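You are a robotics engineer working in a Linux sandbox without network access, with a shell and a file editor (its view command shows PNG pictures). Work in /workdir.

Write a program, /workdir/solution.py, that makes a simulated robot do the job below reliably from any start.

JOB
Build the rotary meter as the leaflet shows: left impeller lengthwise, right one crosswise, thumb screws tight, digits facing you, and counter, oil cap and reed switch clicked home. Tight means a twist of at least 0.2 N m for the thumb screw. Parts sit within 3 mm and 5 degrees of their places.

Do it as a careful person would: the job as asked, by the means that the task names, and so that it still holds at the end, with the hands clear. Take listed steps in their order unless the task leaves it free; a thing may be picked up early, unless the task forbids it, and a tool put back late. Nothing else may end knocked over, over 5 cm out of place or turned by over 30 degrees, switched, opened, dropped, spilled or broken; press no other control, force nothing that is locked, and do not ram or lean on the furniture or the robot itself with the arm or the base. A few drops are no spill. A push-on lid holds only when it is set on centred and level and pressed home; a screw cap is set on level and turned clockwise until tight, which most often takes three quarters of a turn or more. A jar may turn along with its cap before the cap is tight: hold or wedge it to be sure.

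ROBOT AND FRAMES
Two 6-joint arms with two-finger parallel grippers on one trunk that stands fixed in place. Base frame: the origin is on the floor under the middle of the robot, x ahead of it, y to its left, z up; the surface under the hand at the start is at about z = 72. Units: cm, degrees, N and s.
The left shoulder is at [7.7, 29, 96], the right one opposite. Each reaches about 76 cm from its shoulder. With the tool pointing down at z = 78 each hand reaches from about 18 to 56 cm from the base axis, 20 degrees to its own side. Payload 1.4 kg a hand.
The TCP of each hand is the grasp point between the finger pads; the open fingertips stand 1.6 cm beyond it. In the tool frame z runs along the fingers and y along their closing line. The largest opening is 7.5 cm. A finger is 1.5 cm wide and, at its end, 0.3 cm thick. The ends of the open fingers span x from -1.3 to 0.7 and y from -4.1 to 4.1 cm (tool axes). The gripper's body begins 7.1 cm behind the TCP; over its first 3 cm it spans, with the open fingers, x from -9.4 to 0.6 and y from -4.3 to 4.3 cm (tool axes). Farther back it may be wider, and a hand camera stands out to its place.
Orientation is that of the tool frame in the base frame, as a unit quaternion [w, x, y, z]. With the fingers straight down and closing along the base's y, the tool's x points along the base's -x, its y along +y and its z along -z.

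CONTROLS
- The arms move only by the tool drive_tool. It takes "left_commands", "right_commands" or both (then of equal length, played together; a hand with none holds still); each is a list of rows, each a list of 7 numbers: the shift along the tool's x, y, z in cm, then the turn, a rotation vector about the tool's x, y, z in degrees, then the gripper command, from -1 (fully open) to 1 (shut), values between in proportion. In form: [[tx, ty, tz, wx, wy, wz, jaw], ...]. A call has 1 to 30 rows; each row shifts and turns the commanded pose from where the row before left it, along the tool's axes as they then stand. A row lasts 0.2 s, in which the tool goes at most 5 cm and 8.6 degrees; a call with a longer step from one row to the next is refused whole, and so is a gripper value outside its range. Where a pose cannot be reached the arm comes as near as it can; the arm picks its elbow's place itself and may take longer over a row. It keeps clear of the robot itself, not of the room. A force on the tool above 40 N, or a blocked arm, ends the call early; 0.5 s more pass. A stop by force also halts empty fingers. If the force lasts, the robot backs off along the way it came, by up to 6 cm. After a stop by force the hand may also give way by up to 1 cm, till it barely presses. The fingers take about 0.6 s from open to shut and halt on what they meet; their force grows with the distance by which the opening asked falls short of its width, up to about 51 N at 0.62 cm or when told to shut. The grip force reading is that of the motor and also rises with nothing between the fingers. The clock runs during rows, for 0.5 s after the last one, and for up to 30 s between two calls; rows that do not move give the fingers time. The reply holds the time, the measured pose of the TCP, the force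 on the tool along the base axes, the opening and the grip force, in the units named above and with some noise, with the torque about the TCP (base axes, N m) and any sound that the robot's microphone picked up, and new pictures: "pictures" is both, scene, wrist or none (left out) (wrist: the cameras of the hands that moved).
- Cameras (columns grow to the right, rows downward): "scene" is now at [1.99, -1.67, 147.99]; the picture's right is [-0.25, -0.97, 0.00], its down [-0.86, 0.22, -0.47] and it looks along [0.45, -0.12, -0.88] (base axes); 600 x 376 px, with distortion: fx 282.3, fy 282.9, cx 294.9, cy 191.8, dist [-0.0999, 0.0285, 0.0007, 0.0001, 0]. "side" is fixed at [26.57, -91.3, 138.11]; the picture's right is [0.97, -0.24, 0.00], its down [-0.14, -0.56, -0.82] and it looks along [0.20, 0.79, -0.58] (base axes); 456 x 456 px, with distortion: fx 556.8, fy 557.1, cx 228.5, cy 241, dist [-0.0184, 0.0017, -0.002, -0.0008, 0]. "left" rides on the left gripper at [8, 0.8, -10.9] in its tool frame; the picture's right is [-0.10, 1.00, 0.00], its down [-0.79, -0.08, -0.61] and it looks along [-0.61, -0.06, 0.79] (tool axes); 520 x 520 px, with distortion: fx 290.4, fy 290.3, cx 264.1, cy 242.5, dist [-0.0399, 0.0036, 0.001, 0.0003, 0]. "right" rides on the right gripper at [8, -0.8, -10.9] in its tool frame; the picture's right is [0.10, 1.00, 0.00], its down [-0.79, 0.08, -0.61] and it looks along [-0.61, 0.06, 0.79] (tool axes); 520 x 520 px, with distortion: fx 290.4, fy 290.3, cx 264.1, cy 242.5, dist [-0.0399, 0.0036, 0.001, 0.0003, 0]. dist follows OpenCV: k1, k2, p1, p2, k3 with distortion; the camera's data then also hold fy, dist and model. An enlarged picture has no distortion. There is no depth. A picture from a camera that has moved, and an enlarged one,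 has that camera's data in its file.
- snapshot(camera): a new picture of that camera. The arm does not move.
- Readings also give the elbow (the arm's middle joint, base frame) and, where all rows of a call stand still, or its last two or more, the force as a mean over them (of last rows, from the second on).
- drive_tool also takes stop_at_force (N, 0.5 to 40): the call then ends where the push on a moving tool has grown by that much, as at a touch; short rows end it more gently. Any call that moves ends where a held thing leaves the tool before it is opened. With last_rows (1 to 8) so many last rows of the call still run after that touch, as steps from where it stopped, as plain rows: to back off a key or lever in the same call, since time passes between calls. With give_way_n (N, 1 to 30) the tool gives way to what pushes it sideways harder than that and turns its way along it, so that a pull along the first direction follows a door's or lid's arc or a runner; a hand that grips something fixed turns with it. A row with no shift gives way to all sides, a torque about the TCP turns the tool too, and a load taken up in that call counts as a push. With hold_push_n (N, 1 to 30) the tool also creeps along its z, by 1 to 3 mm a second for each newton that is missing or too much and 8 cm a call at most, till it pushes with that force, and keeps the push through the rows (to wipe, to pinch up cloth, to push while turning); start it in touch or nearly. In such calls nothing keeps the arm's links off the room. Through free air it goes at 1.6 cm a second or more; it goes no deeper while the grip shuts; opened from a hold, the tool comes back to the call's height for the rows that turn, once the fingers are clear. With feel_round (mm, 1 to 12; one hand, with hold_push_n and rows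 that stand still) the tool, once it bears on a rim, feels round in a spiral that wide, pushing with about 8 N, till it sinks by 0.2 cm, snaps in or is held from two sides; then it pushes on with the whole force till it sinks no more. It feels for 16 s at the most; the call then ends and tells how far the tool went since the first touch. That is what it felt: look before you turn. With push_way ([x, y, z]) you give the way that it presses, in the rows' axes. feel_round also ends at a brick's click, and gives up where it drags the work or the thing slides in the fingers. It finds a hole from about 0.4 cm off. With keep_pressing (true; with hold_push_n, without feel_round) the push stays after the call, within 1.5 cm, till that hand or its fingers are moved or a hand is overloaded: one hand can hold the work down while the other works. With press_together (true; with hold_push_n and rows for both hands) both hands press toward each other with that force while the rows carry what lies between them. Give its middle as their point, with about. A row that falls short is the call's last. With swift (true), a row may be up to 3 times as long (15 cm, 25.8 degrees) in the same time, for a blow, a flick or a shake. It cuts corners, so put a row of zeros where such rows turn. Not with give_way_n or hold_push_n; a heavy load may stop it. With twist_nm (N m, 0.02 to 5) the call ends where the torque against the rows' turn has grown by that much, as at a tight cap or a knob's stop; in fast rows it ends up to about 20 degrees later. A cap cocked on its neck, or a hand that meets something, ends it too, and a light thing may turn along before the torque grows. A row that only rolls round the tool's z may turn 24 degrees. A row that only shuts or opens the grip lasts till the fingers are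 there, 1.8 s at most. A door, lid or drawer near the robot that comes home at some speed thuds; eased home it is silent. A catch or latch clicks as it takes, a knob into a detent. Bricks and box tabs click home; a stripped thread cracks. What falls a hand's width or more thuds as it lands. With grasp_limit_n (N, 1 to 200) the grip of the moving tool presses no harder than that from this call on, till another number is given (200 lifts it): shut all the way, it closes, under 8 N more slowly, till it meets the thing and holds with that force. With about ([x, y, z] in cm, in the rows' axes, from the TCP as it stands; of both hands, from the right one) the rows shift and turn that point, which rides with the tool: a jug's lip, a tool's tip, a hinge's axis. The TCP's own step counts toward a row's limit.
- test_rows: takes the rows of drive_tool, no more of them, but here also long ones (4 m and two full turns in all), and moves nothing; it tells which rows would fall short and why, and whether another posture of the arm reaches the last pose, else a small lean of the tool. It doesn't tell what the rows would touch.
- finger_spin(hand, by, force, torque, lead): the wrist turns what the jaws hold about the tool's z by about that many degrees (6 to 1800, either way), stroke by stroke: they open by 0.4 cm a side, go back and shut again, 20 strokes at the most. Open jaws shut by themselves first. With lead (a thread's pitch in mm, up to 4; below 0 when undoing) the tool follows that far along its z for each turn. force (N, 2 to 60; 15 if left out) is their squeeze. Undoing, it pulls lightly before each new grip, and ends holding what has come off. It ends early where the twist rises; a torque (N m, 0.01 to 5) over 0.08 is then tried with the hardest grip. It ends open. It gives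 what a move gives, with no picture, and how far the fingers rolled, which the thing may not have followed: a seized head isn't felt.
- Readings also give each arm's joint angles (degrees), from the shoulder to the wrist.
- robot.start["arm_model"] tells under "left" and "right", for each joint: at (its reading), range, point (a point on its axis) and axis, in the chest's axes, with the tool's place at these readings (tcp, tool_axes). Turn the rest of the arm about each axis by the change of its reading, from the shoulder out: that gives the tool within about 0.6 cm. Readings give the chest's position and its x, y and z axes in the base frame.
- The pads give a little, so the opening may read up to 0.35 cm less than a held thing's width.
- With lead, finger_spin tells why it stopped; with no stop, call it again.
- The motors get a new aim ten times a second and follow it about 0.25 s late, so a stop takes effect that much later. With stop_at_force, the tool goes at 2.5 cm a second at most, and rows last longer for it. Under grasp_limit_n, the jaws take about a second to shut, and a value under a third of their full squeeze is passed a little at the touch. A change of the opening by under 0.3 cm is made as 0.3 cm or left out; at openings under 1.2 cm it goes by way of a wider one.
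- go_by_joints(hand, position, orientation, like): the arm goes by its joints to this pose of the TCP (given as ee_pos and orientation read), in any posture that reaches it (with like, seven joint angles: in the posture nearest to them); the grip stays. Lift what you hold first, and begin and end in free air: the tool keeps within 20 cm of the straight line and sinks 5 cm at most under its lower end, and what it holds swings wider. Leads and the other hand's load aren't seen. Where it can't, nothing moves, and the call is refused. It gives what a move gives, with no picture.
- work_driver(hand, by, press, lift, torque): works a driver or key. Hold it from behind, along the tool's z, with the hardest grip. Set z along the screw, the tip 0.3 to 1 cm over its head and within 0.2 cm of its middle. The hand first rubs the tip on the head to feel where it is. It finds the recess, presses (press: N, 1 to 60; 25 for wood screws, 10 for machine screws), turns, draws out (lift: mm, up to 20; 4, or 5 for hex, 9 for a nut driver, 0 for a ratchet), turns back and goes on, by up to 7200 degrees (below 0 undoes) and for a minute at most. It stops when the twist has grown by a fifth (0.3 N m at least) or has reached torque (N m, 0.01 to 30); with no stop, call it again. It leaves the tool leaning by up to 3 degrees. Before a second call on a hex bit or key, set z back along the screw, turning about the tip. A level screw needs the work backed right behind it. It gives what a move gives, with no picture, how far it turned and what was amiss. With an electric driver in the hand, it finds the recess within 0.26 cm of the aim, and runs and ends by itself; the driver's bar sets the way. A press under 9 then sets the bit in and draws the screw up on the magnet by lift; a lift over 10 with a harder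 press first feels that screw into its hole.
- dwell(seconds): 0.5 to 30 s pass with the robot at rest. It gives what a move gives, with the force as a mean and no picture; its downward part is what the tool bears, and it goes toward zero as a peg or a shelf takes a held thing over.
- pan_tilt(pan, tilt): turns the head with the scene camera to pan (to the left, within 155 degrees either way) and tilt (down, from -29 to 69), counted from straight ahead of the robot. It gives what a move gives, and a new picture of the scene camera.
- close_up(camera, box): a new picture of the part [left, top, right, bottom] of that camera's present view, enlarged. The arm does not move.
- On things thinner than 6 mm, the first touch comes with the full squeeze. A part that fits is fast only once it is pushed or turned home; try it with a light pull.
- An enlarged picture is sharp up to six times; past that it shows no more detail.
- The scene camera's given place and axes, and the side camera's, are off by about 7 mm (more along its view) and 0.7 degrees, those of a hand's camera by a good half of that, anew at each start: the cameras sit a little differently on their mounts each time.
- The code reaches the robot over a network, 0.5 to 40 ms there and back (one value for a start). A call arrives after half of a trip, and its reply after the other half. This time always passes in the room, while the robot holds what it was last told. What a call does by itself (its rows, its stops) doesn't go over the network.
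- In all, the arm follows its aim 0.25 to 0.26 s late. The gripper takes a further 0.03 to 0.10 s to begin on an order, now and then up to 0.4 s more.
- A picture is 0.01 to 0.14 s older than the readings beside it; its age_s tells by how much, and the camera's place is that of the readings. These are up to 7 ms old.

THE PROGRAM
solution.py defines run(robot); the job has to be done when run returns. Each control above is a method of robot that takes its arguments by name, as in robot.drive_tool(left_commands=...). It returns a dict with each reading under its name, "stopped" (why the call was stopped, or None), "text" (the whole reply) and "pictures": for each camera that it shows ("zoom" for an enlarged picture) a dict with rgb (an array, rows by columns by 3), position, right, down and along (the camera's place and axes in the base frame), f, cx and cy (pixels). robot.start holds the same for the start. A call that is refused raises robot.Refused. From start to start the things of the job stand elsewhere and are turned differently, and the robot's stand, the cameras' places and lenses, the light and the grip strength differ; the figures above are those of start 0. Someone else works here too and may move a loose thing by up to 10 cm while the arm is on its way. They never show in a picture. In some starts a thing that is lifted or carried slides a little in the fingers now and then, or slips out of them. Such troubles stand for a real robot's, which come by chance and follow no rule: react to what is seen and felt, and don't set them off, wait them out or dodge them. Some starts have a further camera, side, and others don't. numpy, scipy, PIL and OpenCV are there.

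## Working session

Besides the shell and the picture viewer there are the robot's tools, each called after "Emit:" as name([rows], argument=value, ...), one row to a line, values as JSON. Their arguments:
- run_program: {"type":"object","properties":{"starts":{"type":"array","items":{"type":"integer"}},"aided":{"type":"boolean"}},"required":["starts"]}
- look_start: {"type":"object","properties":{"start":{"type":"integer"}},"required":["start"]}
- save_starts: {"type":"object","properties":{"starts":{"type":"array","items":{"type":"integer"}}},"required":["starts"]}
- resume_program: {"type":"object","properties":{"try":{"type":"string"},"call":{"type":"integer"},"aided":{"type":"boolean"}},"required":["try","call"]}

Start 0 reads:
t: 0.0
left_ee_pos: [30.82, 12.37, 95.52]
left_orientation: [0.003, 0.009, 1.0, -0.01]
left_ft_force: [0.2, 0.3, -0.8]
left_wrist_torque: [-0.03, -0.02, 0.0]
left_width: 7.5
left_grasp_force: 0.0
left_joint angles: [30.8, 14.6, 0.0, 93.7, 70.9, 89.1, 29.8]
left_elbow: [13.5, 25.61, 121.49]
right_ee_pos: [26.33, -8.21, 101.85]
right_orientation: [0.013, -0.009, 1.0, -0.001]
right_ft_force: [-0.5, 0.9, 0.3]
right_wrist_torque: [0.01, 0.01, -0.05]
right_width: 7.5
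right_grasp_force: 0.1
right_joint angles: [42.1, 12.5, 0.0, 81.7, 84.8, 91.1, 41.0]
right_elbow: [11.69, -24.81, 121.8]
chest position: [0.0, -0.01, 96.02]
chest axes: [[1.0, -0.0004, 0.0], [0.0004, 1.0, 0.0], [0.0, 0.0, 1.0]]
head pan, tilt: [-14.3, 62.1]
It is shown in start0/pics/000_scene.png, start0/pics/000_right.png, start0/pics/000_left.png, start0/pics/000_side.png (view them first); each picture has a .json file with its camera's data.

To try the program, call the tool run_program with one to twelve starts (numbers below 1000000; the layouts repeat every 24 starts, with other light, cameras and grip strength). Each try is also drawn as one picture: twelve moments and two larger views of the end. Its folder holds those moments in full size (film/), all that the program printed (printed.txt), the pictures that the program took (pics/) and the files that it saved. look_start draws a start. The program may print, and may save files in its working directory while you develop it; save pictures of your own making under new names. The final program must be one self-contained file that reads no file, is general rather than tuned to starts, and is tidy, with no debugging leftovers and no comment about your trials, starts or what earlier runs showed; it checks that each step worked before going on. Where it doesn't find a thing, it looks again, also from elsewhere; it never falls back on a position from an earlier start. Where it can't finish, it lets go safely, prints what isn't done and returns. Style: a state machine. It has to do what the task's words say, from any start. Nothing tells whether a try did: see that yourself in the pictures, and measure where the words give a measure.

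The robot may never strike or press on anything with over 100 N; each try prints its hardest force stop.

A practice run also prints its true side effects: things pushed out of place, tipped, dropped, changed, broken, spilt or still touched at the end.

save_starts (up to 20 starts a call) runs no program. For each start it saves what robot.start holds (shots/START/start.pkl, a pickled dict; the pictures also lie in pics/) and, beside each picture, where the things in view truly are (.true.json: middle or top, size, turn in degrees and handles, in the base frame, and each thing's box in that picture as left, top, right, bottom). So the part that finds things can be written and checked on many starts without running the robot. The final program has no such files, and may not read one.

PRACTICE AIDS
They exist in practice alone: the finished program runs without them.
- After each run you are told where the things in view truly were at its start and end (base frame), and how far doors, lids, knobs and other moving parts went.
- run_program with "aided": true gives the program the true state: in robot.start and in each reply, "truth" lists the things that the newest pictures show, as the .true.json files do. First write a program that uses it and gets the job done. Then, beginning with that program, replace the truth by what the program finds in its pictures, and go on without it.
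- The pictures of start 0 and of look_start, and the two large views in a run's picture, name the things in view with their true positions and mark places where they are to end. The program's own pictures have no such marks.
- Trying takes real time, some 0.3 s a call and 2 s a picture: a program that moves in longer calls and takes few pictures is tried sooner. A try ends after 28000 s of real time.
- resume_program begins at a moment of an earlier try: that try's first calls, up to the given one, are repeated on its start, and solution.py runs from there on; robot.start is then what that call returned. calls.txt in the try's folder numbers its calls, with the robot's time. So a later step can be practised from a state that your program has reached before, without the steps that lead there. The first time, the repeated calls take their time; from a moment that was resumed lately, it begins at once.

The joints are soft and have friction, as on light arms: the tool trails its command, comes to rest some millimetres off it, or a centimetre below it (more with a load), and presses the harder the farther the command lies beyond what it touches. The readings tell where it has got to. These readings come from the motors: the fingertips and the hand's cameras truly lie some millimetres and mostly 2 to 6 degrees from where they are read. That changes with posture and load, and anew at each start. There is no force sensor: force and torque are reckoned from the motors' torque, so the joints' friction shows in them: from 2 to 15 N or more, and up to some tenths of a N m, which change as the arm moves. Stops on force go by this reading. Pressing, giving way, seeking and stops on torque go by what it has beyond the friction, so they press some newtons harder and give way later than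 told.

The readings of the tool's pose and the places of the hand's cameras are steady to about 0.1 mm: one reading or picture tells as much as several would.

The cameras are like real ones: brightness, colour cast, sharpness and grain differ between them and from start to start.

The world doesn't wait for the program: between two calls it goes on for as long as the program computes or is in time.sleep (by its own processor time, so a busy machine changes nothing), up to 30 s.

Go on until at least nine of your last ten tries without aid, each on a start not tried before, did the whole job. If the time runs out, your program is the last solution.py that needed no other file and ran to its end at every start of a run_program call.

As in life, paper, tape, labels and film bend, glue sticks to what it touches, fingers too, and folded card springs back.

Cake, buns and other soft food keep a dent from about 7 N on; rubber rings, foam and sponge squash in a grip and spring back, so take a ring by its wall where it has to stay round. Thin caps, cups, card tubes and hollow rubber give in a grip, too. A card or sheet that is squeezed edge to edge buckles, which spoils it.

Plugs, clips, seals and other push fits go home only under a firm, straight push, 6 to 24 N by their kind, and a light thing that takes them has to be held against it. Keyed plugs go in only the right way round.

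```bash
cd /workdir; ls -laR . | head -50; for f in start0/pics/*.json; do echo $f; cat $f; echo; done; nproc; free -g; python3 -V
```

```text
.:
total 16
drwxr-xr-x  4 agent agent 4096 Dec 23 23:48 .
drwxr-xr-x 22 root  root  4096 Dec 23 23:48 ..
drwxr-xr-x  2 agent agent 4096 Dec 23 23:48 pics
drwxr-xr-x  3 agent agent 4096 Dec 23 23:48 start0

./pics:
total 8
drwxr-xr-x 2 agent agent 4096 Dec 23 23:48 .
drwxr-xr-x 4 agent agent 4096 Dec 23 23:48 ..

./start0:
total 12
drwxr-xr-x 3 agent agent 4096 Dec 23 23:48 .
drwxr-xr-x 4 agent agent 4096 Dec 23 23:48 ..
drwxr-xr-x 2 agent agent 4096 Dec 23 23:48 pics

./start0/pics:
total 1432
drwxr-xr-x 2 agent agent   4096 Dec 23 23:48 .
drwxr-xr-x 3 agent agent   4096 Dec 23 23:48 ..
-rw-r--r-- 1 agent agent    274 Jan  1  1970 000_left.json
-rw-r--r-- 1 agent agent 359219 Jan  1  1970 000_left.png
-rw-r--r-- 1 agent agent    272 Jan  1  1970 000_right.json
-rw-r--r-- 1 agent agent 409062 Jan  1  1970 000_right.png
-rw-r--r-- 1 agent agent    272 Jan  1  1970 000_scene.json
-rw-r--r-- 1 agent agent 343558 Jan  1  1970 000_scene.png
-rw-r--r-- 1 agent agent    272 Jan  1  1970 000_side.json
-rw-r--r-- 1 agent agent 327651 Jan  1  1970 000_side.png
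start0/pics/000_left.json
{"position": [22.88, 13.34, 106.36], "right": [0.1131, 0.9934, -0.0195], "down": [0.7838, -0.0772, 0.6161], "along": [0.6106, -0.085, -0.7874], "f": 290.4, "cx": 264.1, "cy": 242.5, "fy": 290.3, "dist": [-0.0399, 0.0036, 0.001, 0.0003, 0], "model": "radial", "age_s": 0.109}
start0/pics/000_right.json
{"position": [17.98, -9.12, 112.52], "right": [-0.116, 0.9932, -0.004], "down": [0.7697, 0.0924, 0.6317], "along": [0.6278, 0.0702, -0.7752], "f": 290.4, "cx": 264.1, "cy": 242.5, "fy": 290.3, "dist": [-0.0399, 0.0036, 0.001, 0.0003, 0], "model": "radial", "age_s": 0.119}
start0/pics/000_scene.json
{"position": [1.99, -1.67, 147.99], "right": [-0.2467, -0.9691, 0.0], "down": [-0.8567, 0.2181, -0.4675], "along": [0.453, -0.1153, -0.884], "f": 282.3, "cx": 294.9, "cy": 191.8, "fy": 282.9, "dist": [-0.0999, 0.0285, 0.0007, 0.0001, 0], "model": "radial", "age_s": 0.112}
start0/pics/000_side.json
{"position": [26.57, -91.3, 138.11], "right": [0.9698, -0.244, 0.0], "down": [-0.1413, -0.5615, -0.8154], "along": [0.199, 0.7907, -0.579], "f": 556.8, "cx": 228.5, "cy": 241.0, "fy": 557.1, "dist": [-0.0184, 0.0017, -0.002, -0.0008, 0], "model": "radial", "age_s": 0.116}
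2
               total        used        free      shared  buff/cache   available
Mem:               3           0           3           0           0           3
Swap:              0           0           0
Python 3.13.15
```

View /workdir/start0/pics/000_scene.png

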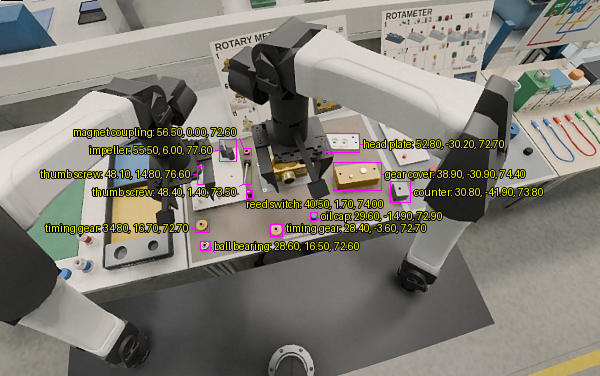

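View /workdir/start0/pics/000_right.png

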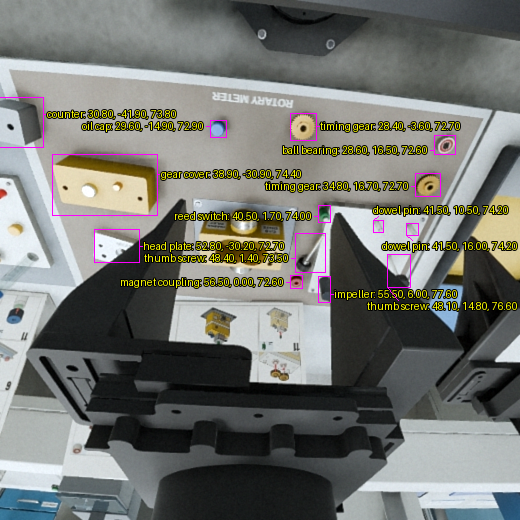

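View /workdir/start0/pics/000_left.png

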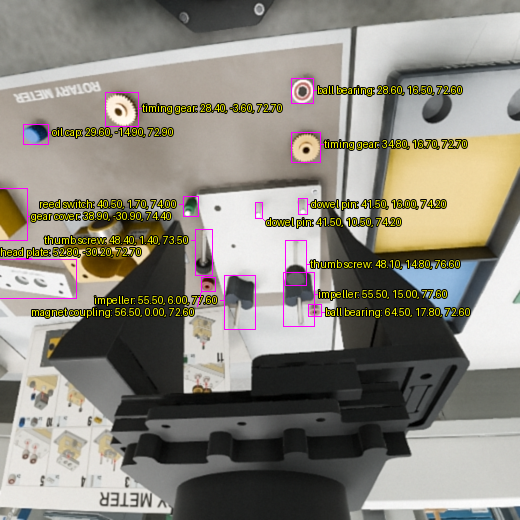

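View /workdir/start0/pics/000_side.png

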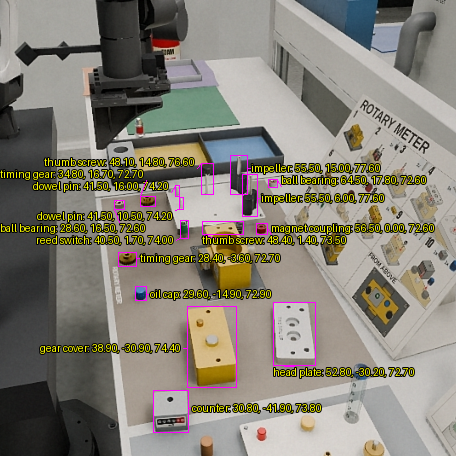

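Emit:
save_starts(starts=[0,1,2,3,4,5,6,7,8,9,10,11,12,13,14,15,16,17,18,19])

```text
shots/0: start.pkl, pics/000_scene.true.json, pics/000_right.true.json, pics/000_left.true.json, pics/000_side.true.json
shots/1: start.pkl, pics/000_scene.true.json, pics/000_right.true.json, pics/000_left.true.json, pics/000_side.true.json
shots/2: start.pkl, pics/000_scene.true.json, pics/000_right.true.json, pics/000_left.true.json, pics/000_side.true.json
shots/3: start.pkl, pics/000_scene.true.json, pics/000_right.true.json, pics/000_left.true.json, pics/000_side.true.json
shots/4: start.pkl, pics/000_scene.true.json, pics/000_right.true.json, pics/000_left.true.json, pics/000_side.true.json
shots/5: start.pkl, pics/000_scene.true.json, pics/000_right.true.json, pics/000_left.true.json, pics/000_side.true.json
shots/6: start.pkl, pics/000_scene.true.json, pics/000_right.true.json, pics/000_left.true.json, pics/000_side.true.json
shots/7: start.pkl, pics/000_scene.true.json, pics/000_right.true.json, pics/000_left.true.json, pics/000_side.true.json
shots/8: start.pkl, pics/000_scene.true.json, pics/000_right.true.json, pics/000_left.true.json, pics/000_side.true.json
shots/9: start.pkl, pics/000_scene.true.json, pics/000_right.true.json, pics/000_left.true.json, pics/000_side.true.json
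shots/10: start.pkl, pics/000_scene.true.json, pics/000_right.true.json, pics/000_left.true.json, pics/000_side.true.json
shots/11: start.pkl, pics/000_scene.true.json, pics/000_right.true.json, pics/000_left.true.json, pics/000_side.true.json
shots/12: start.pkl, pics/000_scene.true.json, pics/000_right.true.json, pics/000_left.true.json, pics/000_side.true.json
shots/13: start.pkl, pics/000_scene.true.json, pics/000_right.true.json, pics/000_left.true.json, pics/000_side.true.json
shots/14: start.pkl, pics/000_scene.true.json, pics/000_right.true.json, pics/000_left.true.json, pics/000_side.true.json
shots/15: start.pkl, pics/000_scene.true.json, pics/000_right.true.json, pics/000_left.true.json, pics/000_side.true.json
shots/16: start.pkl, pics/000_scene.true.json, pics/000_right.true.json, pics/000_left.true.json, pics/000_side.true.json
shots/17: start.pkl, pics/000_scene.true.json, pics/000_right.true.json, pics/000_left.true.json, pics/000_side.true.json
shots/18: start.pkl, pics/000_scene.true.json, pics/000_right.true.json, pics/000_left.true.json, pics/000_side.true.json
shots/19: start.pkl, pics/000_scene.true.json, pics/000_right.true.json, pics/000_left.true.json, pics/000_side.true.json
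```

Emit:
save_starts(starts=[20,21,22,23])

```text
shots/20: start.pkl, pics/000_scene.true.json, pics/000_right.true.json, pics/000_left.true.json, pics/000_side.true.json
shots/21: start.pkl, pics/000_scene.true.json, pics/000_right.true.json, pics/000_left.true.json, pics/000_side.true.json
shots/22: start.pkl, pics/000_scene.true.json, pics/000_right.true.json, pics/000_left.true.json, pics/000_side.true.json
shots/23: start.pkl, pics/000_scene.true.json, pics/000_right.true.json, pics/000_left.true.json, pics/000_side.true.json
```

```bash
cd /workdir; ls shots/0/pics; python3 -c "
import json,pickle
d=json.load(open('shots/0/pics/000_side.true.json'))
print(type(d))
for t in (d if isinstance(d,list) else d.items()): print(t)
s=pickle.load(open('shots/0/start.pkl','rb'))
for k,v in s.items():
    if k!='pictures': print(k, v)
print({k:{a:(b if a!='rgb' else b.shape) for a,b in v.items()} for k,v in s['pictures'].items()}['left'])
"; pip list 2>/dev/null
```

```text
000_left.json
000_left.png
000_left.true.json
000_right.json
000_right.png
000_right.true.json
000_scene.json
000_scene.png
000_scene.true.json
000_side.json
000_side.png
000_side.true.json
<class 'dict'>
('time_s', 0.0)
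('things', [{'name': 'impeller', 'centre': [55.5, 15.0, 77.6], 'size': [4.6, 2.3, 9.5], 'yaw': -65.0, 'tilt': 0, 'foot_top_z': [72.8, 82.3], 'box': [230, 155, 247, 194]}, {'name': 'dowel pin', 'centre': [41.5, 16.0, 74.2], 'size': [0.8, 0.8, 3.6], 'yaw': -90.0, 'tilt': 0, 'foot_top_z': [72.4, 76.0], 'box': [175, 185, 179, 196]}, {'name': 'ball bearing', 'centre': [64.5, 17.8, 72.6], 'size': [2.2, 2.2, 1.1], 'yaw': -167.0, 'tilt': 0, 'foot_top_z': [72.0, 73.1], 'box': [268, 179, 277, 187]}, {'name': 'timing gear', 'centre': [28.4, -3.6, 72.7], 'size': [3.1, 3.1, 1.4], 'yaw': 30.0, 'tilt': 0, 'foot_top_z': [72.0, 73.4], 'box': [118, 252, 136, 266]}, {'name': 'impeller', 'centre': [55.5, 6.0, 77.6], 'size': [4.6, 2.3, 9.5], 'yaw': -125.0, 'tilt': 0, 'foot_top_z': [72.8, 82.3], 'box': [242, 174, 257, 216]}, {'name': 'dowel pin', 'centre': [41.5, 10.5, 74.2], 'size': [0.8, 0.8, 3.6], 'yaw': -90.0, 'tilt': 0, 'foot_top_z': [72.4, 76.0], 'box': [179, 197, 183, 209]}, {'name': 'ball bearing', 'centre': [28.6, 16.5, 72.6], 'size': [2.2, 2.2, 1.1], 'yaw': 9.0, 'tilt': 0, 'foot_top_z': [72.0, 73.1], 'box': [114, 200, 124, 209]}, {'name': 'timing gear', 'centre': [34.8, 16.7, 72.7], 'size': [3.1, 3.1, 1.4], 'yaw': -134.0, 'tilt': 0, 'foot_top_z': [72.0, 73.4], 'box': [140, 196, 155, 206]}, {'name': 'head plate', 'centre': [52.8, -30.2, 72.7], 'size': [12.8, 5.9, 1.4], 'yaw': -105.0, 'tilt': 0, 'foot_top_z': [72.0, 73.4], 'box': [273, 302, 315, 365]}, {'name': 'magnet coupling', 'centre': [56.5, 0.0, 72.6], 'size': [2.2, 2.2, 1.2], 'yaw': -107.0, 'tilt': 0, 'foot_top_z': [72.0, 73.2], 'box': [256, 223, 267, 234]}, {'name': 'gear cover', 'centre': [38.9, -30.9, 74.4], 'size': [12.8, 5.9, 4.9], 'yaw': 86.0, 'tilt': 0, 'foot_top_z': [72.0, 76.9], 'box': [187, 306, 236, 387]}, {'name': 'thumb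 screw', 'centre': [48.1, 14.8, 76.6], 'size': [2.4, 2.4, 8.3], 'yaw': -90.0, 'tilt': 3, 'foot_top_z': [72.3, 80.8], 'box': [201, 163, 213, 194]}, {'name': 'thumb screw', 'centre': [48.4, 1.4, 73.5], 'size': [2.4, 2.4, 8.3], 'yaw': 74.0, 'tilt': 95, 'foot_top_z': [71.8, 75.3], 'box': [202, 221, 243, 234]}, {'name': 'oil cap', 'centre': [29.6, -14.9, 72.9], 'size': [1.8, 1.8, 1.8], 'yaw': 25.0, 'tilt': 0, 'foot_top_z': [72.0, 73.8], 'box': [135, 286, 146, 300]}, {'name': 'counter', 'centre': [30.8, -41.9, 73.8], 'size': [4.6, 4.0, 3.6], 'yaw': -8.0, 'tilt': 0, 'foot_top_z': [72.0, 75.6], 'box': [153, 390, 188, 432]}, {'name': 'reed switch', 'centre': [40.5, 1.7, 74.0], 'size': [1.5, 1.5, 4.0], 'yaw': -144.0, 'tilt': 0, 'foot_top_z': [72.0, 76.0], 'box': [180, 220, 188, 238]}])
stopped None
text t: 0.0
left_ee_pos: [30.82, 12.37, 95.52]
left_orientation: [0.003, 0.009, 1.0, -0.01]
left_ft_force: [0.2, 0.3, -0.8]
left_wrist_torque: [-0.03, -0.02, 0.0]
left_width: 7.5
left_grasp_force: 0.0
left_joint angles: [30.8, 14.6, 0.0, 93.7, 70.9, 89.1, 29.8]
left_elbow: [13.5, 25.61, 121.49]
right_ee_pos: [26.33, -8.21, 101.85]
right_orientation: [0.013, -0.009, 1.0, -0.001]
right_ft_force: [-0.5, 0.9, 0.3]
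right_wrist_torque: [0.01, 0.01, -0.05]
right_width: 7.5
right_grasp_force: 0.1
right_joint angles: [42.1, 12.5, 0.0, 81.7, 84.8, 91.1, 41.0]
right_elbow: [11.69, -24.81, 121.8]
chest position: [0.0, -0.01, 96.02]
chest axes: [[1.0, -0.0004, 0.0], [0.0004, 1.0, 0.0], [0.0, 0.0, 1.0]]
head pan, tilt: [-14.3, 62.1]
t 0.0
left_ee_pos [30.82, 12.37, 95.52]
left_orientation [0.003, 0.009, 1.0, -0.01]
left_ft_force [0.2, 0.3, -0.8]
left_wrist_torque [-0.03, -0.02, 0.0]
left_width 7.5
left_grasp_force 0.0
left_joint angles [30.8, 14.6, 0.0, 93.7, 70.9, 89.1, 29.8]
left_elbow [13.5, 25.61, 121.49]
right_ee_pos [26.33, -8.21, 101.85]
right_orientation [0.013, -0.009, 1.0, -0.001]
right_ft_force [-0.5, 0.9, 0.3]
right_wrist_torque [0.01, 0.01, -0.05]
right_width 7.5
right_grasp_force 0.1
right_joint angles [42.1, 12.5, 0.0, 81.7, 84.8, 91.1, 41.0]
right_elbow [11.69, -24.81, 121.8]
chest position [0.0, -0.01, 96.02]
chest axes [[1.0, -0.0004, 0.0], [0.0004, 1.0, 0.0], [0.0, 0.0, 1.0]]
head pan, tilt [-14.3, 62.1]
arm_model {'left': {'at': [30.76, 14.63, 0.0, 93.65, 70.92, 89.11, 29.84], 'range': [[-148.0, 173.0], [-88.0, 118.0], [0.0, 0.0], [2.0, 175.0], [-88.0, 88.0], [2.0, 178.0], [-118.0, 118.0]], 'point': [[6.0, 30.0, -4.09], [7.72, 28.97, 0.0], [7.72, 28.97, 0.0], [13.45, 25.57, 25.54], [35.05, 12.7, 23.56], [38.54, 10.63, 16.22], [35.16, 12.58, 12.63]], 'axis': [[0.0, 0.0, -1.0], [0.5115, 0.8593, 0.0], [0.0, 0.0, 0.0], [0.5115, 0.8593, 0.0], [0.5115, 0.8593, 0.0], [0.8592, -0.5114, 0.014], [-0.0041, 0.0206, 0.9998]], 'slides': [False, False, False, False, False, False, False], 'tcp': [30.81, 12.38, -0.49], 'tool_axes': [[-0.9999, 0.0162, -0.0044], [0.0163, 0.9997, -0.0205], [0.0041, -0.0206, -0.9998]]}, 'right': {'at': [42.06, 12.49, 0.0, 81.7, 84.77, 91.08, 41.0], 'range':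 [[-148.0, 173.0], [-88.0, 118.0], [0.0, 0.0], [2.0, 175.0], [-88.0, 88.0], [2.0, 178.0], [-118.0, 118.0]], 'point': [[6.0, -30.0, -4.09], [7.48, -28.66, 0.0], [7.48, -28.66, 0.0], [11.72, -24.83, 25.78], [30.19, -8.17, 29.97], [33.22, -5.44, 22.64], [30.38, -8.09, 19.04]], 'axis': [[0.0, 0.0, 1.0], [-0.67, 0.7424, 0.0], [0.0, 0.0, 0.0], [-0.67, 0.7424, 0.0], [-0.67, 0.7424, 0.0], [-0.7423, -0.6699, -0.0182], [0.0261, -0.0018, -0.9997]], 'slides': [False, False, False, False, False, False, False], 'tcp': [26.32, -8.19, 5.83], 'tool_axes': [[-0.9995, -0.0184, -0.026], [-0.0184, 0.9998, -0.0022], [0.0261, -0.0018, -0.9997]]}}
{'position': array([ 22.88,  13.34, 106.36]), 'right': array([ 0.1131,  0.9934, -0.0195]), 'down': array([ 0.7838, -0.0772,  0.6161]), 'along': array([ 0.6106, -0.085 , -0.7874]), 'f': 290.4, 'cx': 264.1, 'cy': 242.5, 'fy': 290.3, 'dist': array([-0.0399,  0.0036,  0.001 ,  0.0003,  0.    ]), 'model': 'radial', 'age_s': 0.109, 'rgb': (520, 520, 3)}
```

```bash
cd /workdir; python3 -c "
import numpy, scipy, PIL, cv2; print(numpy.__version__, scipy.__version__, PIL.__version__, cv2.__version__)
import pkgutil; print(sorted(m.name for m in pkgutil.iter_modules() if 'site-packages' in str(m.module_finder)))"; which gcc g++ cc clang; cat > tr.py <<'E'
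import json,glob
def truth(s):
    out={}
    for f in sorted(glob.glob(f'shots/{s}/pics/*.true.json')):
        d=json.load(open(f))
        for t in d['things']:
            out[(t['name'],tuple(t['centre']))]=t
        for k in d:
            if k not in('time_s','things'): print(k,d[k])
    return [out[k] for k in sorted(out)]
if __name__=='__main__':
    for s in range(24):
        print(s,' | '.join(f"{t['name'][:4]+t['name'].split()[-1][:1]} {t['centre'][0]:.0f},{t['centre'][1]:.0f},{t['yaw']:.0f}"+(f" T{t['tilt']}" if t['tilt']>4 else '')+('' if t['foot_top_z'][0]==72 else f" z{t['foot_top_z'][0]-72:.1f}") for t in truth(s)))
E
python3 tr.py
```

```text
2.3.5 1.16.1 12.3.0 4.12.0
['OpenGL', 'PIL', 'absl', 'etils', 'fsspec', 'glfw', 'importlib_resources', 'mujoco', 'numpy', 'scipy', 'typing_extensions', 'zipp']
0 ballb 29,16,9 | ballb 64,18,-167 | counc 31,-42,-8 | dowep 42,10,-90 z0.4 | dowep 42,16,-90 z0.4 | gearc 39,-31,86 | headp 53,-30,-105 | impei 56,6,-125 z0.8 | impei 56,15,-65 z0.8 | magnc 56,0,-107 | oil c 30,-15,25 | reeds 40,2,-144 | thums 48,15,-90 z0.3 | thums 48,1,74 T95 z-0.2 | timig 28,-4,30 | timig 35,17,-134
1 ballb 34,-26,32 | ballb 36,-21,26 | counc 39,-44,164 | dowep 46,0,-90 z0.4 | dowep 46,6,-90 z0.4 | gearc 44,-26,99 | headp 50,-43,78 | impei 63,-15,16 T90 | impei 70,4,110 T90 | magnc 40,1,57 | oil c 32,-32,-141 | reeds 41,-8,81 | thums 53,-10,-70 T82 z-1.3 | thums 53,5,-90 z0.3 | timig 38,-14,39 | timig 61,-26,-54
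2 ballb 29,8,-109 | ballb 47,-17,0 | counc 36,-22,-135 | dowep 42,16,-90 z0.4 | dowep 42,21,-90 z0.4 | gearc 56,-12,66 | headp 55,-28,-123 | impei 56,1,176 T90 | impei 72,20,28 | magnc 30,14,-100 | oil c 35,-4,-117 | reeds 38,6,-3 | thums 48,11,-90 z0.3 | thums 49,24,-144 T101 z-0.1 | timig 28,-6,-12 | timig 30,-32,89
3 ballb 38,-7,30 | ballb 42,-2,-57 | counc 50,-42,-127 | dowep 52,6,-90 z0.4 | dowep 52,11,-90 z0.4 | gearc 47,-27,71 | headp 65,-38,-50 | impei 64,-9,-180 T90 | impei 66,10,-65 z0.8 | magnc 38,-28,167 | oil c 37,-23,-10 | reeds 47,-6,90 | thums 58,1,-90 z0.3 | thums 58,10,-90 z0.3 | timig 38,11,27 | timig 42,-13,-14
4 ballb 33,-12,92 | ballb 35,-20,-167 | counc 45,-39,172 | dowep 46,0,-90 z0.4 | dowep 46,6,-90 z0.4 | gearc 56,-45,-81 | headp 62,-28,-108 | impei 60,5,-65 z0.8 | impei 62,-12,76 | magnc 40,-13,121 | oil c 39,-36,-68 | reeds 44,-13,-175 | thums 53,-9,95 T83 z-1.1 | thums 53,5,-90 z0.3 | timig 41,-24,60 | timig 51,-33,127
5 ballb 28,6,143 | ballb 39,2,-33 | counc 29,-22,-77 | dowep 42,16,-90 z0.4 | dowep 42,21,-90 z0.4 | gearc 41,-28,-129 | headp 66,-33,-178 | impei 50,5,-62 | impei 56,20,-65 z0.8 | magnc 49,-18,103 | oil c 35,-15,-88 | reeds 44,4,83 | thums 48,11,-90 z0.3 | thums 48,20,-90 z0.3 | timig 27,-2,135 | timig 34,0,57
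6 ballb 23,-12,-69 | ballb 29,-9,19 | counc 25,-37,-13 | dowep 36,10,-90 z0.4 | dowep 36,16,-90 z0.4 | gearc 39,-31,-90 | headp 48,-33,95 | impei 50,6,-125 z0.8 | impei 50,15,-65 z0.8 | magnc 23,1,-122 | oil c 24,-19,56 | reeds 36,-5,-148 z0.1 | thums 43,15,-90 z0.3 | thums 55,-3,-54 T82 z-1.0 | timig 31,4,96 | timig 54,-17,-22
7 ballb 28,-16,-105 | ballb 35,-13,168 | counc 34,-36,-138 | dowep 42,10,-90 z0.4 | dowep 42,16,-90 z0.4 | gearc 45,-36,-87 | headp 53,-24,88 | impei 54,0,45 | impei 56,15,-65 z0.8 | magnc 40,-12,2 | oil c 30,-21,69 | reeds 33,-6,91 | thums 48,6,-90 z0.3 | thums 48,15,-90 z0.3 | timig 33,11,142 | timig 36,-26,78
8 ballb 34,5,116 | ballb 41,-6,-93 | counc 35,-32,162 | dowep 46,6,-90 z0.4 | dowep 46,11,-90 z0.4 | gearc 45,-39,66 | headp 61,-41,-124 | impei 60,10,-65 z0.8 | impei 65,-8,-41 | magnc 36,-17,58 | oil c 44,-27,174 | reeds 49,-6,11 T93 z-0.3 | thums 53,10,-90 z0.3 | thums 55,-3,35 T99 | timig 41,-11,-161 | timig 58,-28,142
9 ballb 25,37,-73 | ballb 34,32,47 | counc 56,6,-26 | dowep 25,48,-45 z0.4 | dowep 29,44,-45 z0.4 | gearc 48,18,-95 | headp 67,23,-44 | impei 28,62,-122 T57 z-0.7 | impei 42,51,-80 z0.8 | magnc 31,18,-135 | oil c 48,5,-172 | reeds 40,34,-177 z0.1 | thums 31,52,-45 z0.3 | thums 37,45,-45 z0.3 | timig 50,47,61 | timig 56,42,138
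10 ballb 28,15,-100 | ballb 31,-10,-11 | counc 31,-36,59 | dowep 42,10,-90 z0.4 | dowep 42,16,-90 z0.4 | gearc 37,-19,-171 | headp 50,-30,-97 | impei 57,-3,75 T90 | impei 65,10,72 T90 | magnc 30,-2,-141 | oil c 30,-27,-72 | reeds 61,-1,103 T90 z-0.3 | thums 48,6,-90 z0.3 | thums 48,15,-90 z0.3 | timig 37,-10,104 | timig 59,-18,-4
11 ballb 33,-5,155 | ballb 33,-14,55 | counc 32,-49,-112 | dowep 42,0,-90 z0.4 | dowep 42,6,-90 z0.4 | gearc 42,-35,-9 | headp 48,-48,-52 | impei 55,-9,10 | impei 56,5,-65 z0.8 | magnc 60,-14,-119 | oil c 29,-34,149 | reeds 40,-20,-118 | thums 35,-15,69 T82 z-0.9 | thums 48,5,-90 z0.3 | timig 32,-22,98 | timig 55,-22,55
12 ballb 32,11,-71 | ballb 34,-2,-154 | counc 31,-17,-83 | dowep 42,20,-90 z0.4 | dowep 42,26,-90 z0.4 | gearc 44,-28,73 | headp 54,-26,-102 | impei 52,34,-174 T58 z-0.5 | impei 57,1,62 | magnc 39,-11,20 | oil c 28,-2,147 | reeds 37,2,39 | thums 43,11,96 T83 z-1.1 | thums 47,29,166 T99 z-0.1 | timig 33,24,55 | timig 55,-11,111
13 ballb 30,2,-79 | ballb 34,-23,160 | counc 43,-41,-74 | dowep 42,6,-90 z0.4 | dowep 42,11,-90 z0.4 | gearc 36,-9,-42 | headp 45,-30,-18 | impei 56,1,-125 z0.8 | impei 60,9,-132 | magnc 36,8,-180 | oil c 31,-32,-13 | reeds 42,0,-90 z0.4 | thums 48,1,-90 z0.3 | thums 50,15,108 T83 z-1.1 | timig 32,-41,100 | timig 56,-10,-50
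14 ballb 32,3,78 | ballb 60,-11,-177 | counc 31,-30,59 | dowep 42,6,-90 z0.4 | dowep 42,11,-90 z0.4 | gearc 44,-32,-65 | headp 56,-38,-86 | impei 52,16,99 | impei 63,4,-36 T90 | magnc 33,-2,35 | oil c 34,-9,-3 | reeds 34,-22,-8 | thums 48,10,-90 z0.3 | thums 51,-4,83 T83 z-1.1 | timig 28,-14,-91 | timig 59,-24,167
15 ballb 24,-0,-72 | ballb 54,-15,41 | counc 36,-24,-37 | dowep 36,16,-90 z0.4 | dowep 36,21,-90 z0.4 | gearc 50,-33,-21 | headp 52,-22,4 | impei 50,11,-125 z0.8 | impei 50,20,-65 z0.8 | magnc 22,-20,-30 | oil c 28,-1,83 | reeds 40,4,4 T90 z-0.1 | thums 44,25,-162 T97 | thums 45,6,-16 T97 z0.1 | timig 38,-16,-142 | timig 58,-3,75
16 ballb 28,-11,-118 | ballb 30,6,-90 | counc 39,-39,81 | dowep 36,10,-90 z0.4 | dowep 36,16,-90 z0.4 | gearc 40,-24,102 | headp 55,-33,-82 | impei 50,15,-65 z0.8 | impei 51,-2,-74 | magnc 24,16,149 | oil c 31,-35,156 | reeds 33,-0,-38 | thums 43,15,-90 z0.3 | thums 45,0,98 T83 z-1.4 | timig 31,-17,48 | timig 56,-10,121
17 ballb 38,-18,76 | ballb 54,-17,-70 | counc 30,-42,172 | dowep 42,0,-90 z0.4 | dowep 42,6,-90 z0.4 | gearc 39,-44,98 | headp 57,-30,-116 | impei 52,-10,-45 | impei 52,12,78 T90 | magnc 33,-26,2 | oil c 38,-34,-15 | reeds 42,-14,-1 z0.1 | thums 48,-4,-90 z0.3 | thums 48,5,-90 z0.3 | timig 28,-16,48 | timig 59,-16,-79
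18 ballb 40,-17,155 | ballb 58,-8,-80 | counc 32,-45,-16 | dowep 42,6,-90 z0.4 | dowep 42,11,-90 z0.4 | gearc 34,-23,-7 | headp 60,-43,-83 | impei 55,16,-96 | impei 56,1,-125 z0.8 | magnc 31,9,120 | oil c 37,-36,-92 | reeds 45,-6,7 | thums 48,1,-90 z0.3 | thums 48,10,-90 z0.3 | timig 34,-2,150 | timig 50,-26,-138
19 ballb 25,-11,-19 | ballb 28,-23,-23 | counc 29,-29,-70 | dowep 42,6,-90 z0.4 | dowep 42,11,-90 z0.4 | gearc 38,-38,-81 | headp 52,-39,-102 | impei 54,-6,-46 | impei 60,8,20 | magnc 53,-14,118 | oil c 36,-21,-76 | reeds 44,-4,87 | thums 48,1,-90 z0.3 | thums 48,10,-90 z0.3 | timig 36,-10,-142 | timig 54,-26,76
20 ballb 29,-17,-65 | ballb 33,-5,149 | counc 39,-30,-80 | dowep 42,6,-90 z0.4 | dowep 42,11,-90 z0.4 | gearc 34,-41,133 | headp 48,-40,-66 | impei 52,-6,55 | impei 62,10,-156 | magnc 59,-21,-69 | oil c 34,-22,36 | reeds 32,-10,123 | thums 48,1,-90 z0.3 | thums 49,14,98 T82 z-1.0 | timig 35,4,6 | timig 36,-15,72
21 ballb 32,-20,175 | ballb 35,18,132 | counc 38,-26,162 | dowep 42,10,-90 z0.4 | dowep 42,16,-90 z0.4 | gearc 36,-39,-105 | headp 57,-30,-106 | impei 56,15,-65 z0.8 | impei 58,-10,-169 | magnc 28,-0,96 | oil c 36,-18,-31 | reeds 47,1,-164 | thums 48,6,-90 z0.3 | thums 48,15,-90 z0.3 | timig 37,-10,-95 | timig 58,-4,45
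22 ballb 34,14,26 | ballb 34,-8,-102 | counc 30,-35,-1 | dowep 42,10,-90 z0.4 | dowep 42,16,-90 z0.4 | gearc 41,-32,46 | headp 58,-11,45 | impei 50,-0,-174 | impei 56,15,-65 z0.8 | magnc 35,1,70 | oil c 29,-12,-178 | reeds 43,-3,7 z0.1 | thums 48,6,-90 z0.3 | thums 48,15,-90 z0.3 | timig 37,-20,65 | timig 61,-26,151
23 ballb 23,-1,57 | ballb 30,2,-77 | counc 30,-24,-106 | dowep 36,20,-90 z0.4 | dowep 36,26,-90 z0.4 | gearc 35,-13,176 | headp 52,-15,-2 | impei 56,7,-1 | impei 60,23,44 T90 | magnc 57,18,-125 | oil c 21,-18,-112 | reeds 33,16,43 | thums 43,16,-90 z0.3 | thums 43,25,-90 z0.3 | timig 40,-26,72 | timig 58,-0,-69which: no gcc in (/usr/local/sbin:/usr/local/bin:/usr/sbin:/usr/bin:/sbin:/bin)
which: no g++ in (/usr/local/sbin:/usr/local/bin:/usr/sbin:/usr/bin:/sbin:/bin)
which: no cc in (/usr/local/sbin:/usr/local/bin:/usr/sbin:/usr/bin:/sbin:/bin)
which: no clang in (/usr/local/sbin:/usr/local/bin:/usr/sbin:/usr/bin:/sbin:/bin)
```

```bash
cd /workdir; cat > solution.py <<'E'
import numpy as np, pickle, os
from scipy.spatial.transform import Rotation as Rot
def rot(q): return Rot.from_quat([q[1],q[2],q[3],q[0]]).as_matrix()
def run(robot):
    s=robot.start
    print(os.getcwd(), [a for a in dir(robot) if not a.startswith('_')])
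    print(s.get('truth'))
    r=robot.drive_tool(left_commands=[[0,4,0,0,0,0,-1]]*8,right_commands=[[0,-5,0,0,0,0,-1]]*8)
    print(r['text'])
    r=robot.drive_tool(right_commands=[[0,-5,0,0,0,0,-1]]*3)
    print(r['text'])
    r=robot.pan_tilt(pan=-10,tilt=50)
    print(r['text'])
    p=r['pictures']['scene']
    def px(P):
        d=np.array(P)-p['position']
        return p['cx']+p['f']*d@p['right']/(d@p['along']),p['cy']+p['f']*d@p['down']/(d@p['along'])
    for P,h in [((72,-10,88),75),((45,-13,75),35),((48,10,75),40),((45,-13,75),130)]:
        u,v=px(P)
        z=robot.close_up(camera='scene',box=[int(u-h),int(v-h),int(u+h),int(v+h)])
        print(z['text']); print({k:(v if k!='rgb' else v.shape) for k,v in z['pictures']['zoom'].items()})
    print(z.get('truth'))
E
```

```text
(no output)
```

Emit:
run_program(starts=[0])

```text
start 0: the program ran to its end; ended at 4 s after 7 calls; force stops 0; side effects: none; picture: runs/003_start0/film.png
truly, at the start (base frame, cm): impeller middle [55.5, 15.0, 77.6], turned -65.0 degrees; dowel pin middle [41.5, 16.0, 74.2], turned -90.0 degrees; ball bearing middle [64.5, 17.8, 72.6], turned -167.0 degrees; timing gear middle [28.4, -3.6, 72.7], turned 30.0 degrees; impeller middle [55.5, 6.0, 77.6], turned -125.0 degrees; dowel pin middle [41.5, 10.5, 74.2], turned -90.0 degrees; ball bearing middle [28.6, 16.5, 72.6], turned 9.0 degrees; timing gear middle [34.8, 16.7, 72.7], turned -134.0 degrees; head plate middle [52.8, -30.2, 72.7], turned -105.0 degrees; magnet coupling middle [56.5, 0.0, 72.6], turned -107.0 degrees; gear cover middle [38.9, -30.9, 74.4], turned 86.0 degrees; thumb screw middle [48.1, 14.8, 76.6], turned -90.0 degrees; thumb screw middle [48.4, 1.4, 73.5], turned 74.0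 degrees; oil cap middle [29.6, -14.9, 72.9], turned 25.0 degrees; counter middle [30.8, -41.9, 73.8], turned -8.0 degrees; reed switch middle [40.5, 1.7, 74.0], turned -144.0 degrees
truly, at the end (base frame, cm): impeller middle [55.5, 15.0, 77.6], turned -65.0 degrees; dowel pin middle [41.5, 16.0, 74.2], turned -90.0 degrees; ball bearing middle [64.5, 17.8, 72.6], turned -167.0 degrees; timing gear middle [28.4, -3.6, 72.7], turned 30.0 degrees; impeller middle [55.5, 6.0, 77.6], turned -125.0 degrees; dowel pin middle [41.5, 10.5, 74.2], turned -90.0 degrees; ball bearing middle [28.6, 16.5, 72.6], turned 9.0 degrees; timing gear middle [34.8, 16.7, 72.7], turned -134.0 degrees; head plate middle [52.8, -30.2, 72.7], turned -105.0 degrees; magnet coupling middle [56.5, 0.0, 72.6], turned -107.0 degrees; gear cover middle [38.9, -30.9, 74.4], turned 86.0 degrees; thumb screw middle [48.1, 14.8, 76.6], turned -90.0 degrees; thumb screw middle [48.4, 1.4, 73.5], turned 74.0 degrees; oil cap middle [29.6, -14.9, 72.9], turned 25.0 degrees; counter middle [30.8, -41.9, 73.8], turned -8.0 degrees; reed switch middle [40.5, 1.7, 74.0], turned -144.0 degrees
 1.0, -0.017]
right_ft_force: [-3.7, 4.6, -4.4]
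right_wrist_torque: [-0.09, -0.04, -0.06]
right_width: 7.5
right_grasp_force: 0.1
right_joint angles: [-47.0, 22.0, 0.0, 69.3, 85.8, 90.0, -46.5]
right_elbow: [14.1, -38.71, 120.49]
right hand out of reach, approached as far as the arm can: row 2 (row 2: joint 4 at its end (1 is at the shoulder); short by 1.1 cm and 0.0 degrees)
right joints allow a turn about the tool's z of: [10.0, -70.0]
chest position: [0.0, -0.01, 96.02]
chest axes: [[1.0, 0.0, 0.0], [0.0, 1.0, 0.0], [0.0, 0.0, 1.0]]
head pan, tilt: [-14.3, 62.1]
t: 4.2
left_ee_pos: [30.91, 44.32, 94.92]
left_orientation: [-0.001, 0.002, 1.0, -0.001]
left_ft_force: [-4.0, -1.7, -0.6]
left_wrist_torque: [0.05, 0.01, 0.05]
left_width: 7.5
left_grasp_force: 0.1
left_joint angles: [-26.0, 12.3, 0.0, 98.0, 69.9, 90.0, -26.2]
left_elbow: [12.8, 33.3, 121.79]
right_ee_pos: [27.12, -57.39, 101.83]
right_orientation: [0.012, -0.003, 1.0, -0.013]
right_ft_force: [-3.8, 4.6, -3.9]
right_wrist_torque: [-0.11, 0.03, -0.04]
right_width: 7.5
right_grasp_force: 0.1
right_joint angles: [-47.0, 22.0, 0.0, 69.2, 86.7, 90.0, -47.4]
right_elbow: [14.1, -38.71, 120.49]
chest position: [0.0, -0.01, 96.02]
chest axes: [[1.0, 0.0, 0.0], [0.0, 1.0, 0.0], [0.0, 0.0, 1.0]]
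head pan, tilt: [-10.0, 50.0]
2.46 times; it has an f, cx and cy of its own
{'position': array([  3.5 ,  -1.43, 149.58]), 'right': array([-0.1743, -0.9847,  0.    ]), 'down': array([-0.7543,  0.1335, -0.6429]), 'along': array([ 0.633, -0.112, -0.766]), 'f': 694.2, 'cx': 327.8, 'cy': 294.3, 'age_s': 0.117, 'rgb': (377, 600, 3)}
5.32 times; it has an f, cx and cy of its own
{'position': array([  3.5 ,  -1.43, 149.58]), 'right': array([-0.1743, -0.9847,  0.    ]), 'down': array([-0.7543,  0.1335, -0.6429]), 'along': array([ 0.633, -0.112, -0.766]), 'f': 1502.2, 'cx': 229.2, 'cy': -80.8, 'age_s': 0.093, 'rgb': (377, 600, 3)}
4.59 times; it has an f, cx and cy of its own
{'position': array([  3.5 ,  -1.43, 149.58]), 'right': array([-0.1743, -0.9847,  0.    ]), 'down': array([-0.7543,  0.1335, -0.6429]), 'along': array([ 0.633, -0.112, -0.766]), 'f': 1296.5, 'cx': 598.9, 'cy': -60.7, 'age_s': 0.103, 'rgb': (377, 600, 3)}
1.38 times; it has an f, cx and cy of its own
{'position': array([  3.5 ,  -1.43, 149.58]), 'right': array([-0.1743, -0.9847,  0.    ]), 'down': array([-0.7542,  0.1335, -0.6429]), 'along': array([ 0.633, -0.112, -0.766]), 'f': 389.4, 'cx': 280.2, 'cy': 113.5, 'age_s': 0.09, 'rgb': (377, 600, 3)}
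None
```

```bash
cd /workdir; ls -R runs/003_start0; cat runs/003_start0/calls.txt; head -30 runs/003_start0/printed.txt
```

```text
runs/003_start0:
calls.txt
film
film.png
pics
printed.txt
solution.py

runs/003_start0/film:
00_0s.png
01_0s.png
02_0s.png
03_4s.png
04_4s.png
05_4s.png
06_4s.png
07_4s.png
08_4s.png
09_4s.png
10_4s.png
11_4s.png

runs/003_start0/pics:
000_left.json
000_left.png
000_right.json
000_right.png
000_scene.json
000_scene.png
000_side.json
000_side.png
003_scene.json
003_scene.png
004_zoom.json
004_zoom.png
005_zoom.json
005_zoom.png
006_zoom.json
006_zoom.png
007_zoom.json
007_zoom.png
1 2.2 s drive_tool
2 3.1 s drive_tool
3 4.2 s pan_tilt
4 4.2 s close_up
5 4.2 s close_up
6 4.2 s close_up
7 4.3 s close_up
/workdir/runs/003_start0 ['Refused', 'start']
None
t: 2.2
left_ee_pos: [30.92, 44.17, 94.9]
left_orientation: [-0.002, -0.009, 1.0, 0.0]
left_ft_force: [-4.5, -3.1, -1.9]
left_wrist_torque: [0.06, 0.0, 0.05]
left_width: 7.5
left_grasp_force: 0.1
left_joint angles: [-25.9, 12.3, 0.0, 98.0, 69.9, 90.1, -24.9]
left_elbow: [12.8, 33.3, 121.79]
right_ee_pos: [26.58, -48.04, 101.64]
right_orientation: [0.003, 0.012, 1.0, -0.009]
right_ft_force: [-2.9, 2.5, -3.3]
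right_wrist_torque: [-0.03, 0.06, -0.07]
right_width: 7.5
right_grasp_force: 0.0
right_joint angles: [-35.7, 7.6, 0.0, 88.1, 83.3, 90.6, -34.3]
right_elbow: [10.5, -33.21, 122.19]
left joints allow a turn about the tool's z of: [90.0, -150.0]
right joints allow a turn about the tool's z of: [160.0, -80.0]
chest position: [0.0, -0.01, 96.02]
chest axes: [[1.0, 0.0, 0.0], [0.0, 1.0, 0.0], [0.0, 0.0, 1.0]]
head pan, tilt: [-14.3, 62.1]
t: 3.1
left_ee_pos: [30.9, 44.32, 94.91]
left_orientation: [-0.001, 0.002, 1.0, -0.001]
left_ft_force: [-4.3, -2.0, -2.0]
left_wrist_torque: [0.13, 0.02, 0.05]
left_width: 7.5
```

View /workdir/runs/003_start0/pics/004_zoom.png

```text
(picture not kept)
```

View /workdir/runs/003_start0/pics/005_zoom.png

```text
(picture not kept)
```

View /workdir/runs/003_start0/pics/006_zoom.png

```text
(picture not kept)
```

View /workdir/runs/003_start0/pics/007_zoom.png

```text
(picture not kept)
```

```bash
cd /workdir; cat > solution.py <<'E'
import numpy as np, pickle, os
from scipy.spatial.transform import Rotation as Rot
def rot(q): return Rot.from_quat([q[1],q[2],q[3],q[0]]).as_matrix()
DOWN=np.diag([-1.,1,-1])
class Arm:
    def __init__(s,robot,h):
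        s.robot=robot;s.h=h;s.p=np.array(robot.start[h+'_ee_pos']);s.R=rot(robot.start[h+'_orientation']);s.jaw=-1
    def go(s,p,R,**kw):
        p=np.array(p,float)
        rv=Rot.from_matrix(s.R.T@R).as_rotvec(degrees=True)
        n=int(max(1,np.ceil(np.linalg.norm(p-s.p)/4),np.ceil(np.linalg.norm(rv)/8)))
        rows=[];Rc=s.R
        for i in range(n):
            rows.append([*(Rc.T@(p-s.p)/n),*(rv/n),s.jaw]);Rc=Rc@Rot.from_rotvec(rv/n,degrees=True).as_matrix()
        r=s.robot.drive_tool(**{s.h+'_commands':[[float(x) for x in w] for w in rows]},**kw)
        s.p=p;s.R=R
        print(p,r[s.h+'_ee_pos'],r[s.h+'_orientation'],r['stopped'],[l for l in r['text'].split('\n') if 'reach' in l])
        return r
def run(robot):
    a=Arm(robot,'right')
    r=a.go((52,-12,98),Rot.from_euler('y',-25,degrees=True).as_matrix()@DOWN,pictures='wrist')
    r=a.go((50,-12,93),Rot.from_euler('y',-50,degrees=True).as_matrix()@DOWN,pictures='wrist')
    for u in (130,220,310):
      for v in (60,150):
        robot.close_up(camera='right',box=[u,v,u+100,v+100])
E
```

```text
(no output)
```

Emit:
run_program(starts=[0])

```text
start 0: the program ran to its end; ended at 3 s after 8 calls; force stops 0; side effects: none; picture: runs/004_start0/film.png
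truly, at the start (base frame, cm): impeller middle [55.5, 15.0, 77.6], turned -65.0 degrees; dowel pin middle [41.5, 16.0, 74.2], turned -90.0 degrees; ball bearing middle [64.5, 17.8, 72.6], turned -167.0 degrees; timing gear middle [28.4, -3.6, 72.7], turned 30.0 degrees; impeller middle [55.5, 6.0, 77.6], turned -125.0 degrees; dowel pin middle [41.5, 10.5, 74.2], turned -90.0 degrees; ball bearing middle [28.6, 16.5, 72.6], turned 9.0 degrees; timing gear middle [34.8, 16.7, 72.7], turned -134.0 degrees; head plate middle [52.8, -30.2, 72.7], turned -105.0 degrees; magnet coupling middle [56.5, 0.0, 72.6], turned -107.0 degrees; gear cover middle [38.9, -30.9, 74.4], turned 86.0 degrees; thumb screw middle [48.1, 14.8, 76.6], turned -90.0 degrees; thumb screw middle [48.4, 1.4, 73.5], turned 74.0 degrees; oil cap middle [29.6, -14.9, 72.9], turned 25.0 degrees; counter middle [30.8, -41.9, 73.8], turned -8.0 degrees; reed switch middle [40.5, 1.7, 74.0], turned -144.0 degrees
truly, at the end (base frame, cm): impeller middle [55.5, 15.0, 77.6], turned -65.0 degrees; dowel pin middle [41.5, 16.0, 74.2], turned -90.0 degrees; ball bearing middle [64.5, 17.8, 72.6], turned -167.0 degrees; timing gear middle [28.4, -3.6, 72.7], turned 30.0 degrees; impeller middle [55.5, 6.0, 77.6], turned -125.0 degrees; dowel pin middle [41.5, 10.5, 74.2], turned -90.0 degrees; ball bearing middle [28.6, 16.5, 72.6], turned 9.0 degrees; timing gear middle [34.8, 16.7, 72.7], turned -134.0 degrees; head plate middle [52.8, -30.2, 72.7], turned -105.0 degrees; magnet coupling middle [56.5, 0.0, 72.6], turned -107.0 degrees; gear cover middle [38.9, -30.9, 74.4], turned 86.0 degrees; thumb screw middle [48.1, 14.8, 76.6], turned -90.0 degrees; thumb screw middle [48.4, 1.4, 73.5], turned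 74.0 degrees; oil cap middle [29.6, -14.9, 72.9], turned 25.0 degrees; counter middle [30.8, -41.9, 73.8], turned -8.0 degrees; reed switch middle [40.5, 1.7, 74.0], turned -144.0 degrees
[ 52. -12.  98.] [50.95, -11.88, 98.16] [0.203, 0.008, 0.979, 0.008] None []
[ 50. -12.  93.] [49.48, -12.21, 91.16] [0.389, 0.0, 0.921, -0.002] None []
```

```bash
cd /workdir; cat > mont.py <<'E'
import sys,cv2,numpy as np
def mont(files,out,cols=3,size=None,rot=False):
    ims=[cv2.imread(f) if isinstance(f,str) else f for f in files]
    if rot: ims=[i[::-1,::-1] for i in ims]
    if size: ims=[cv2.resize(i,(size,int(size*i.shape[0]/i.shape[1])),interpolation=cv2.INTER_AREA) for i in ims]
    h=max(i.shape[0] for i in ims);w=max(i.shape[1] for i in ims)
    rows=(len(ims)+cols-1)//cols
    M=np.zeros((rows*h,cols*w,3),np.uint8)
    for k,i in enumerate(ims): M[k//cols*h:k//cols*h+i.shape[0],k%cols*w:k%cols*w+i.shape[1]]=i
    cv2.imwrite(out,M)
if __name__=='__main__':
    a=sys.argv
    mont(a[5:],a[1],int(a[2]),int(a[3]) or None,bool(int(a[4])))
E
ls runs/004_start0/pics; python3 mont.py /tmp/m.png 2 0 1 runs/004_start0/pics/00[12]_right.png
```

```text
000_left.json
000_left.png
000_right.json
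000_right.png
000_scene.json
000_scene.png
000_side.json
000_side.png
001_right.json
001_right.png
002_right.json
002_right.png
003_zoom.json
003_zoom.png
004_zoom.json
004_zoom.png
005_zoom.json
005_zoom.png
006_zoom.json
006_zoom.png
007_zoom.json
007_zoom.png
008_zoom.json
008_zoom.png
```

View /tmp/m.png

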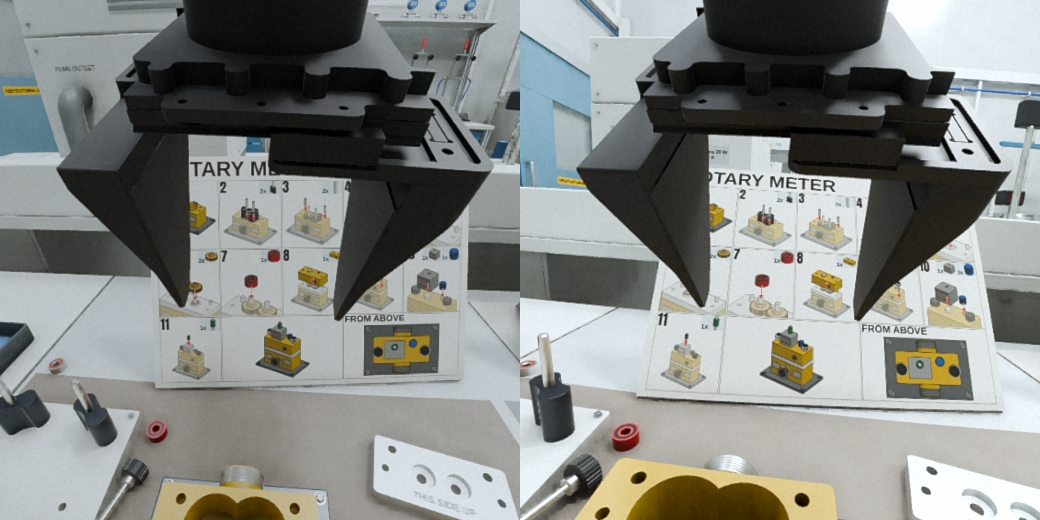

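```bash
cd /workdir; P=runs/004_start0/pics; python3 mont.py /tmp/m.png 3 480 1 $P/008_zoom.png $P/006_zoom.png $P/004_zoom.png $P/007_zoom.png $P/005_zoom.png $P/003_zoom.png
```

```text
(no output)
```

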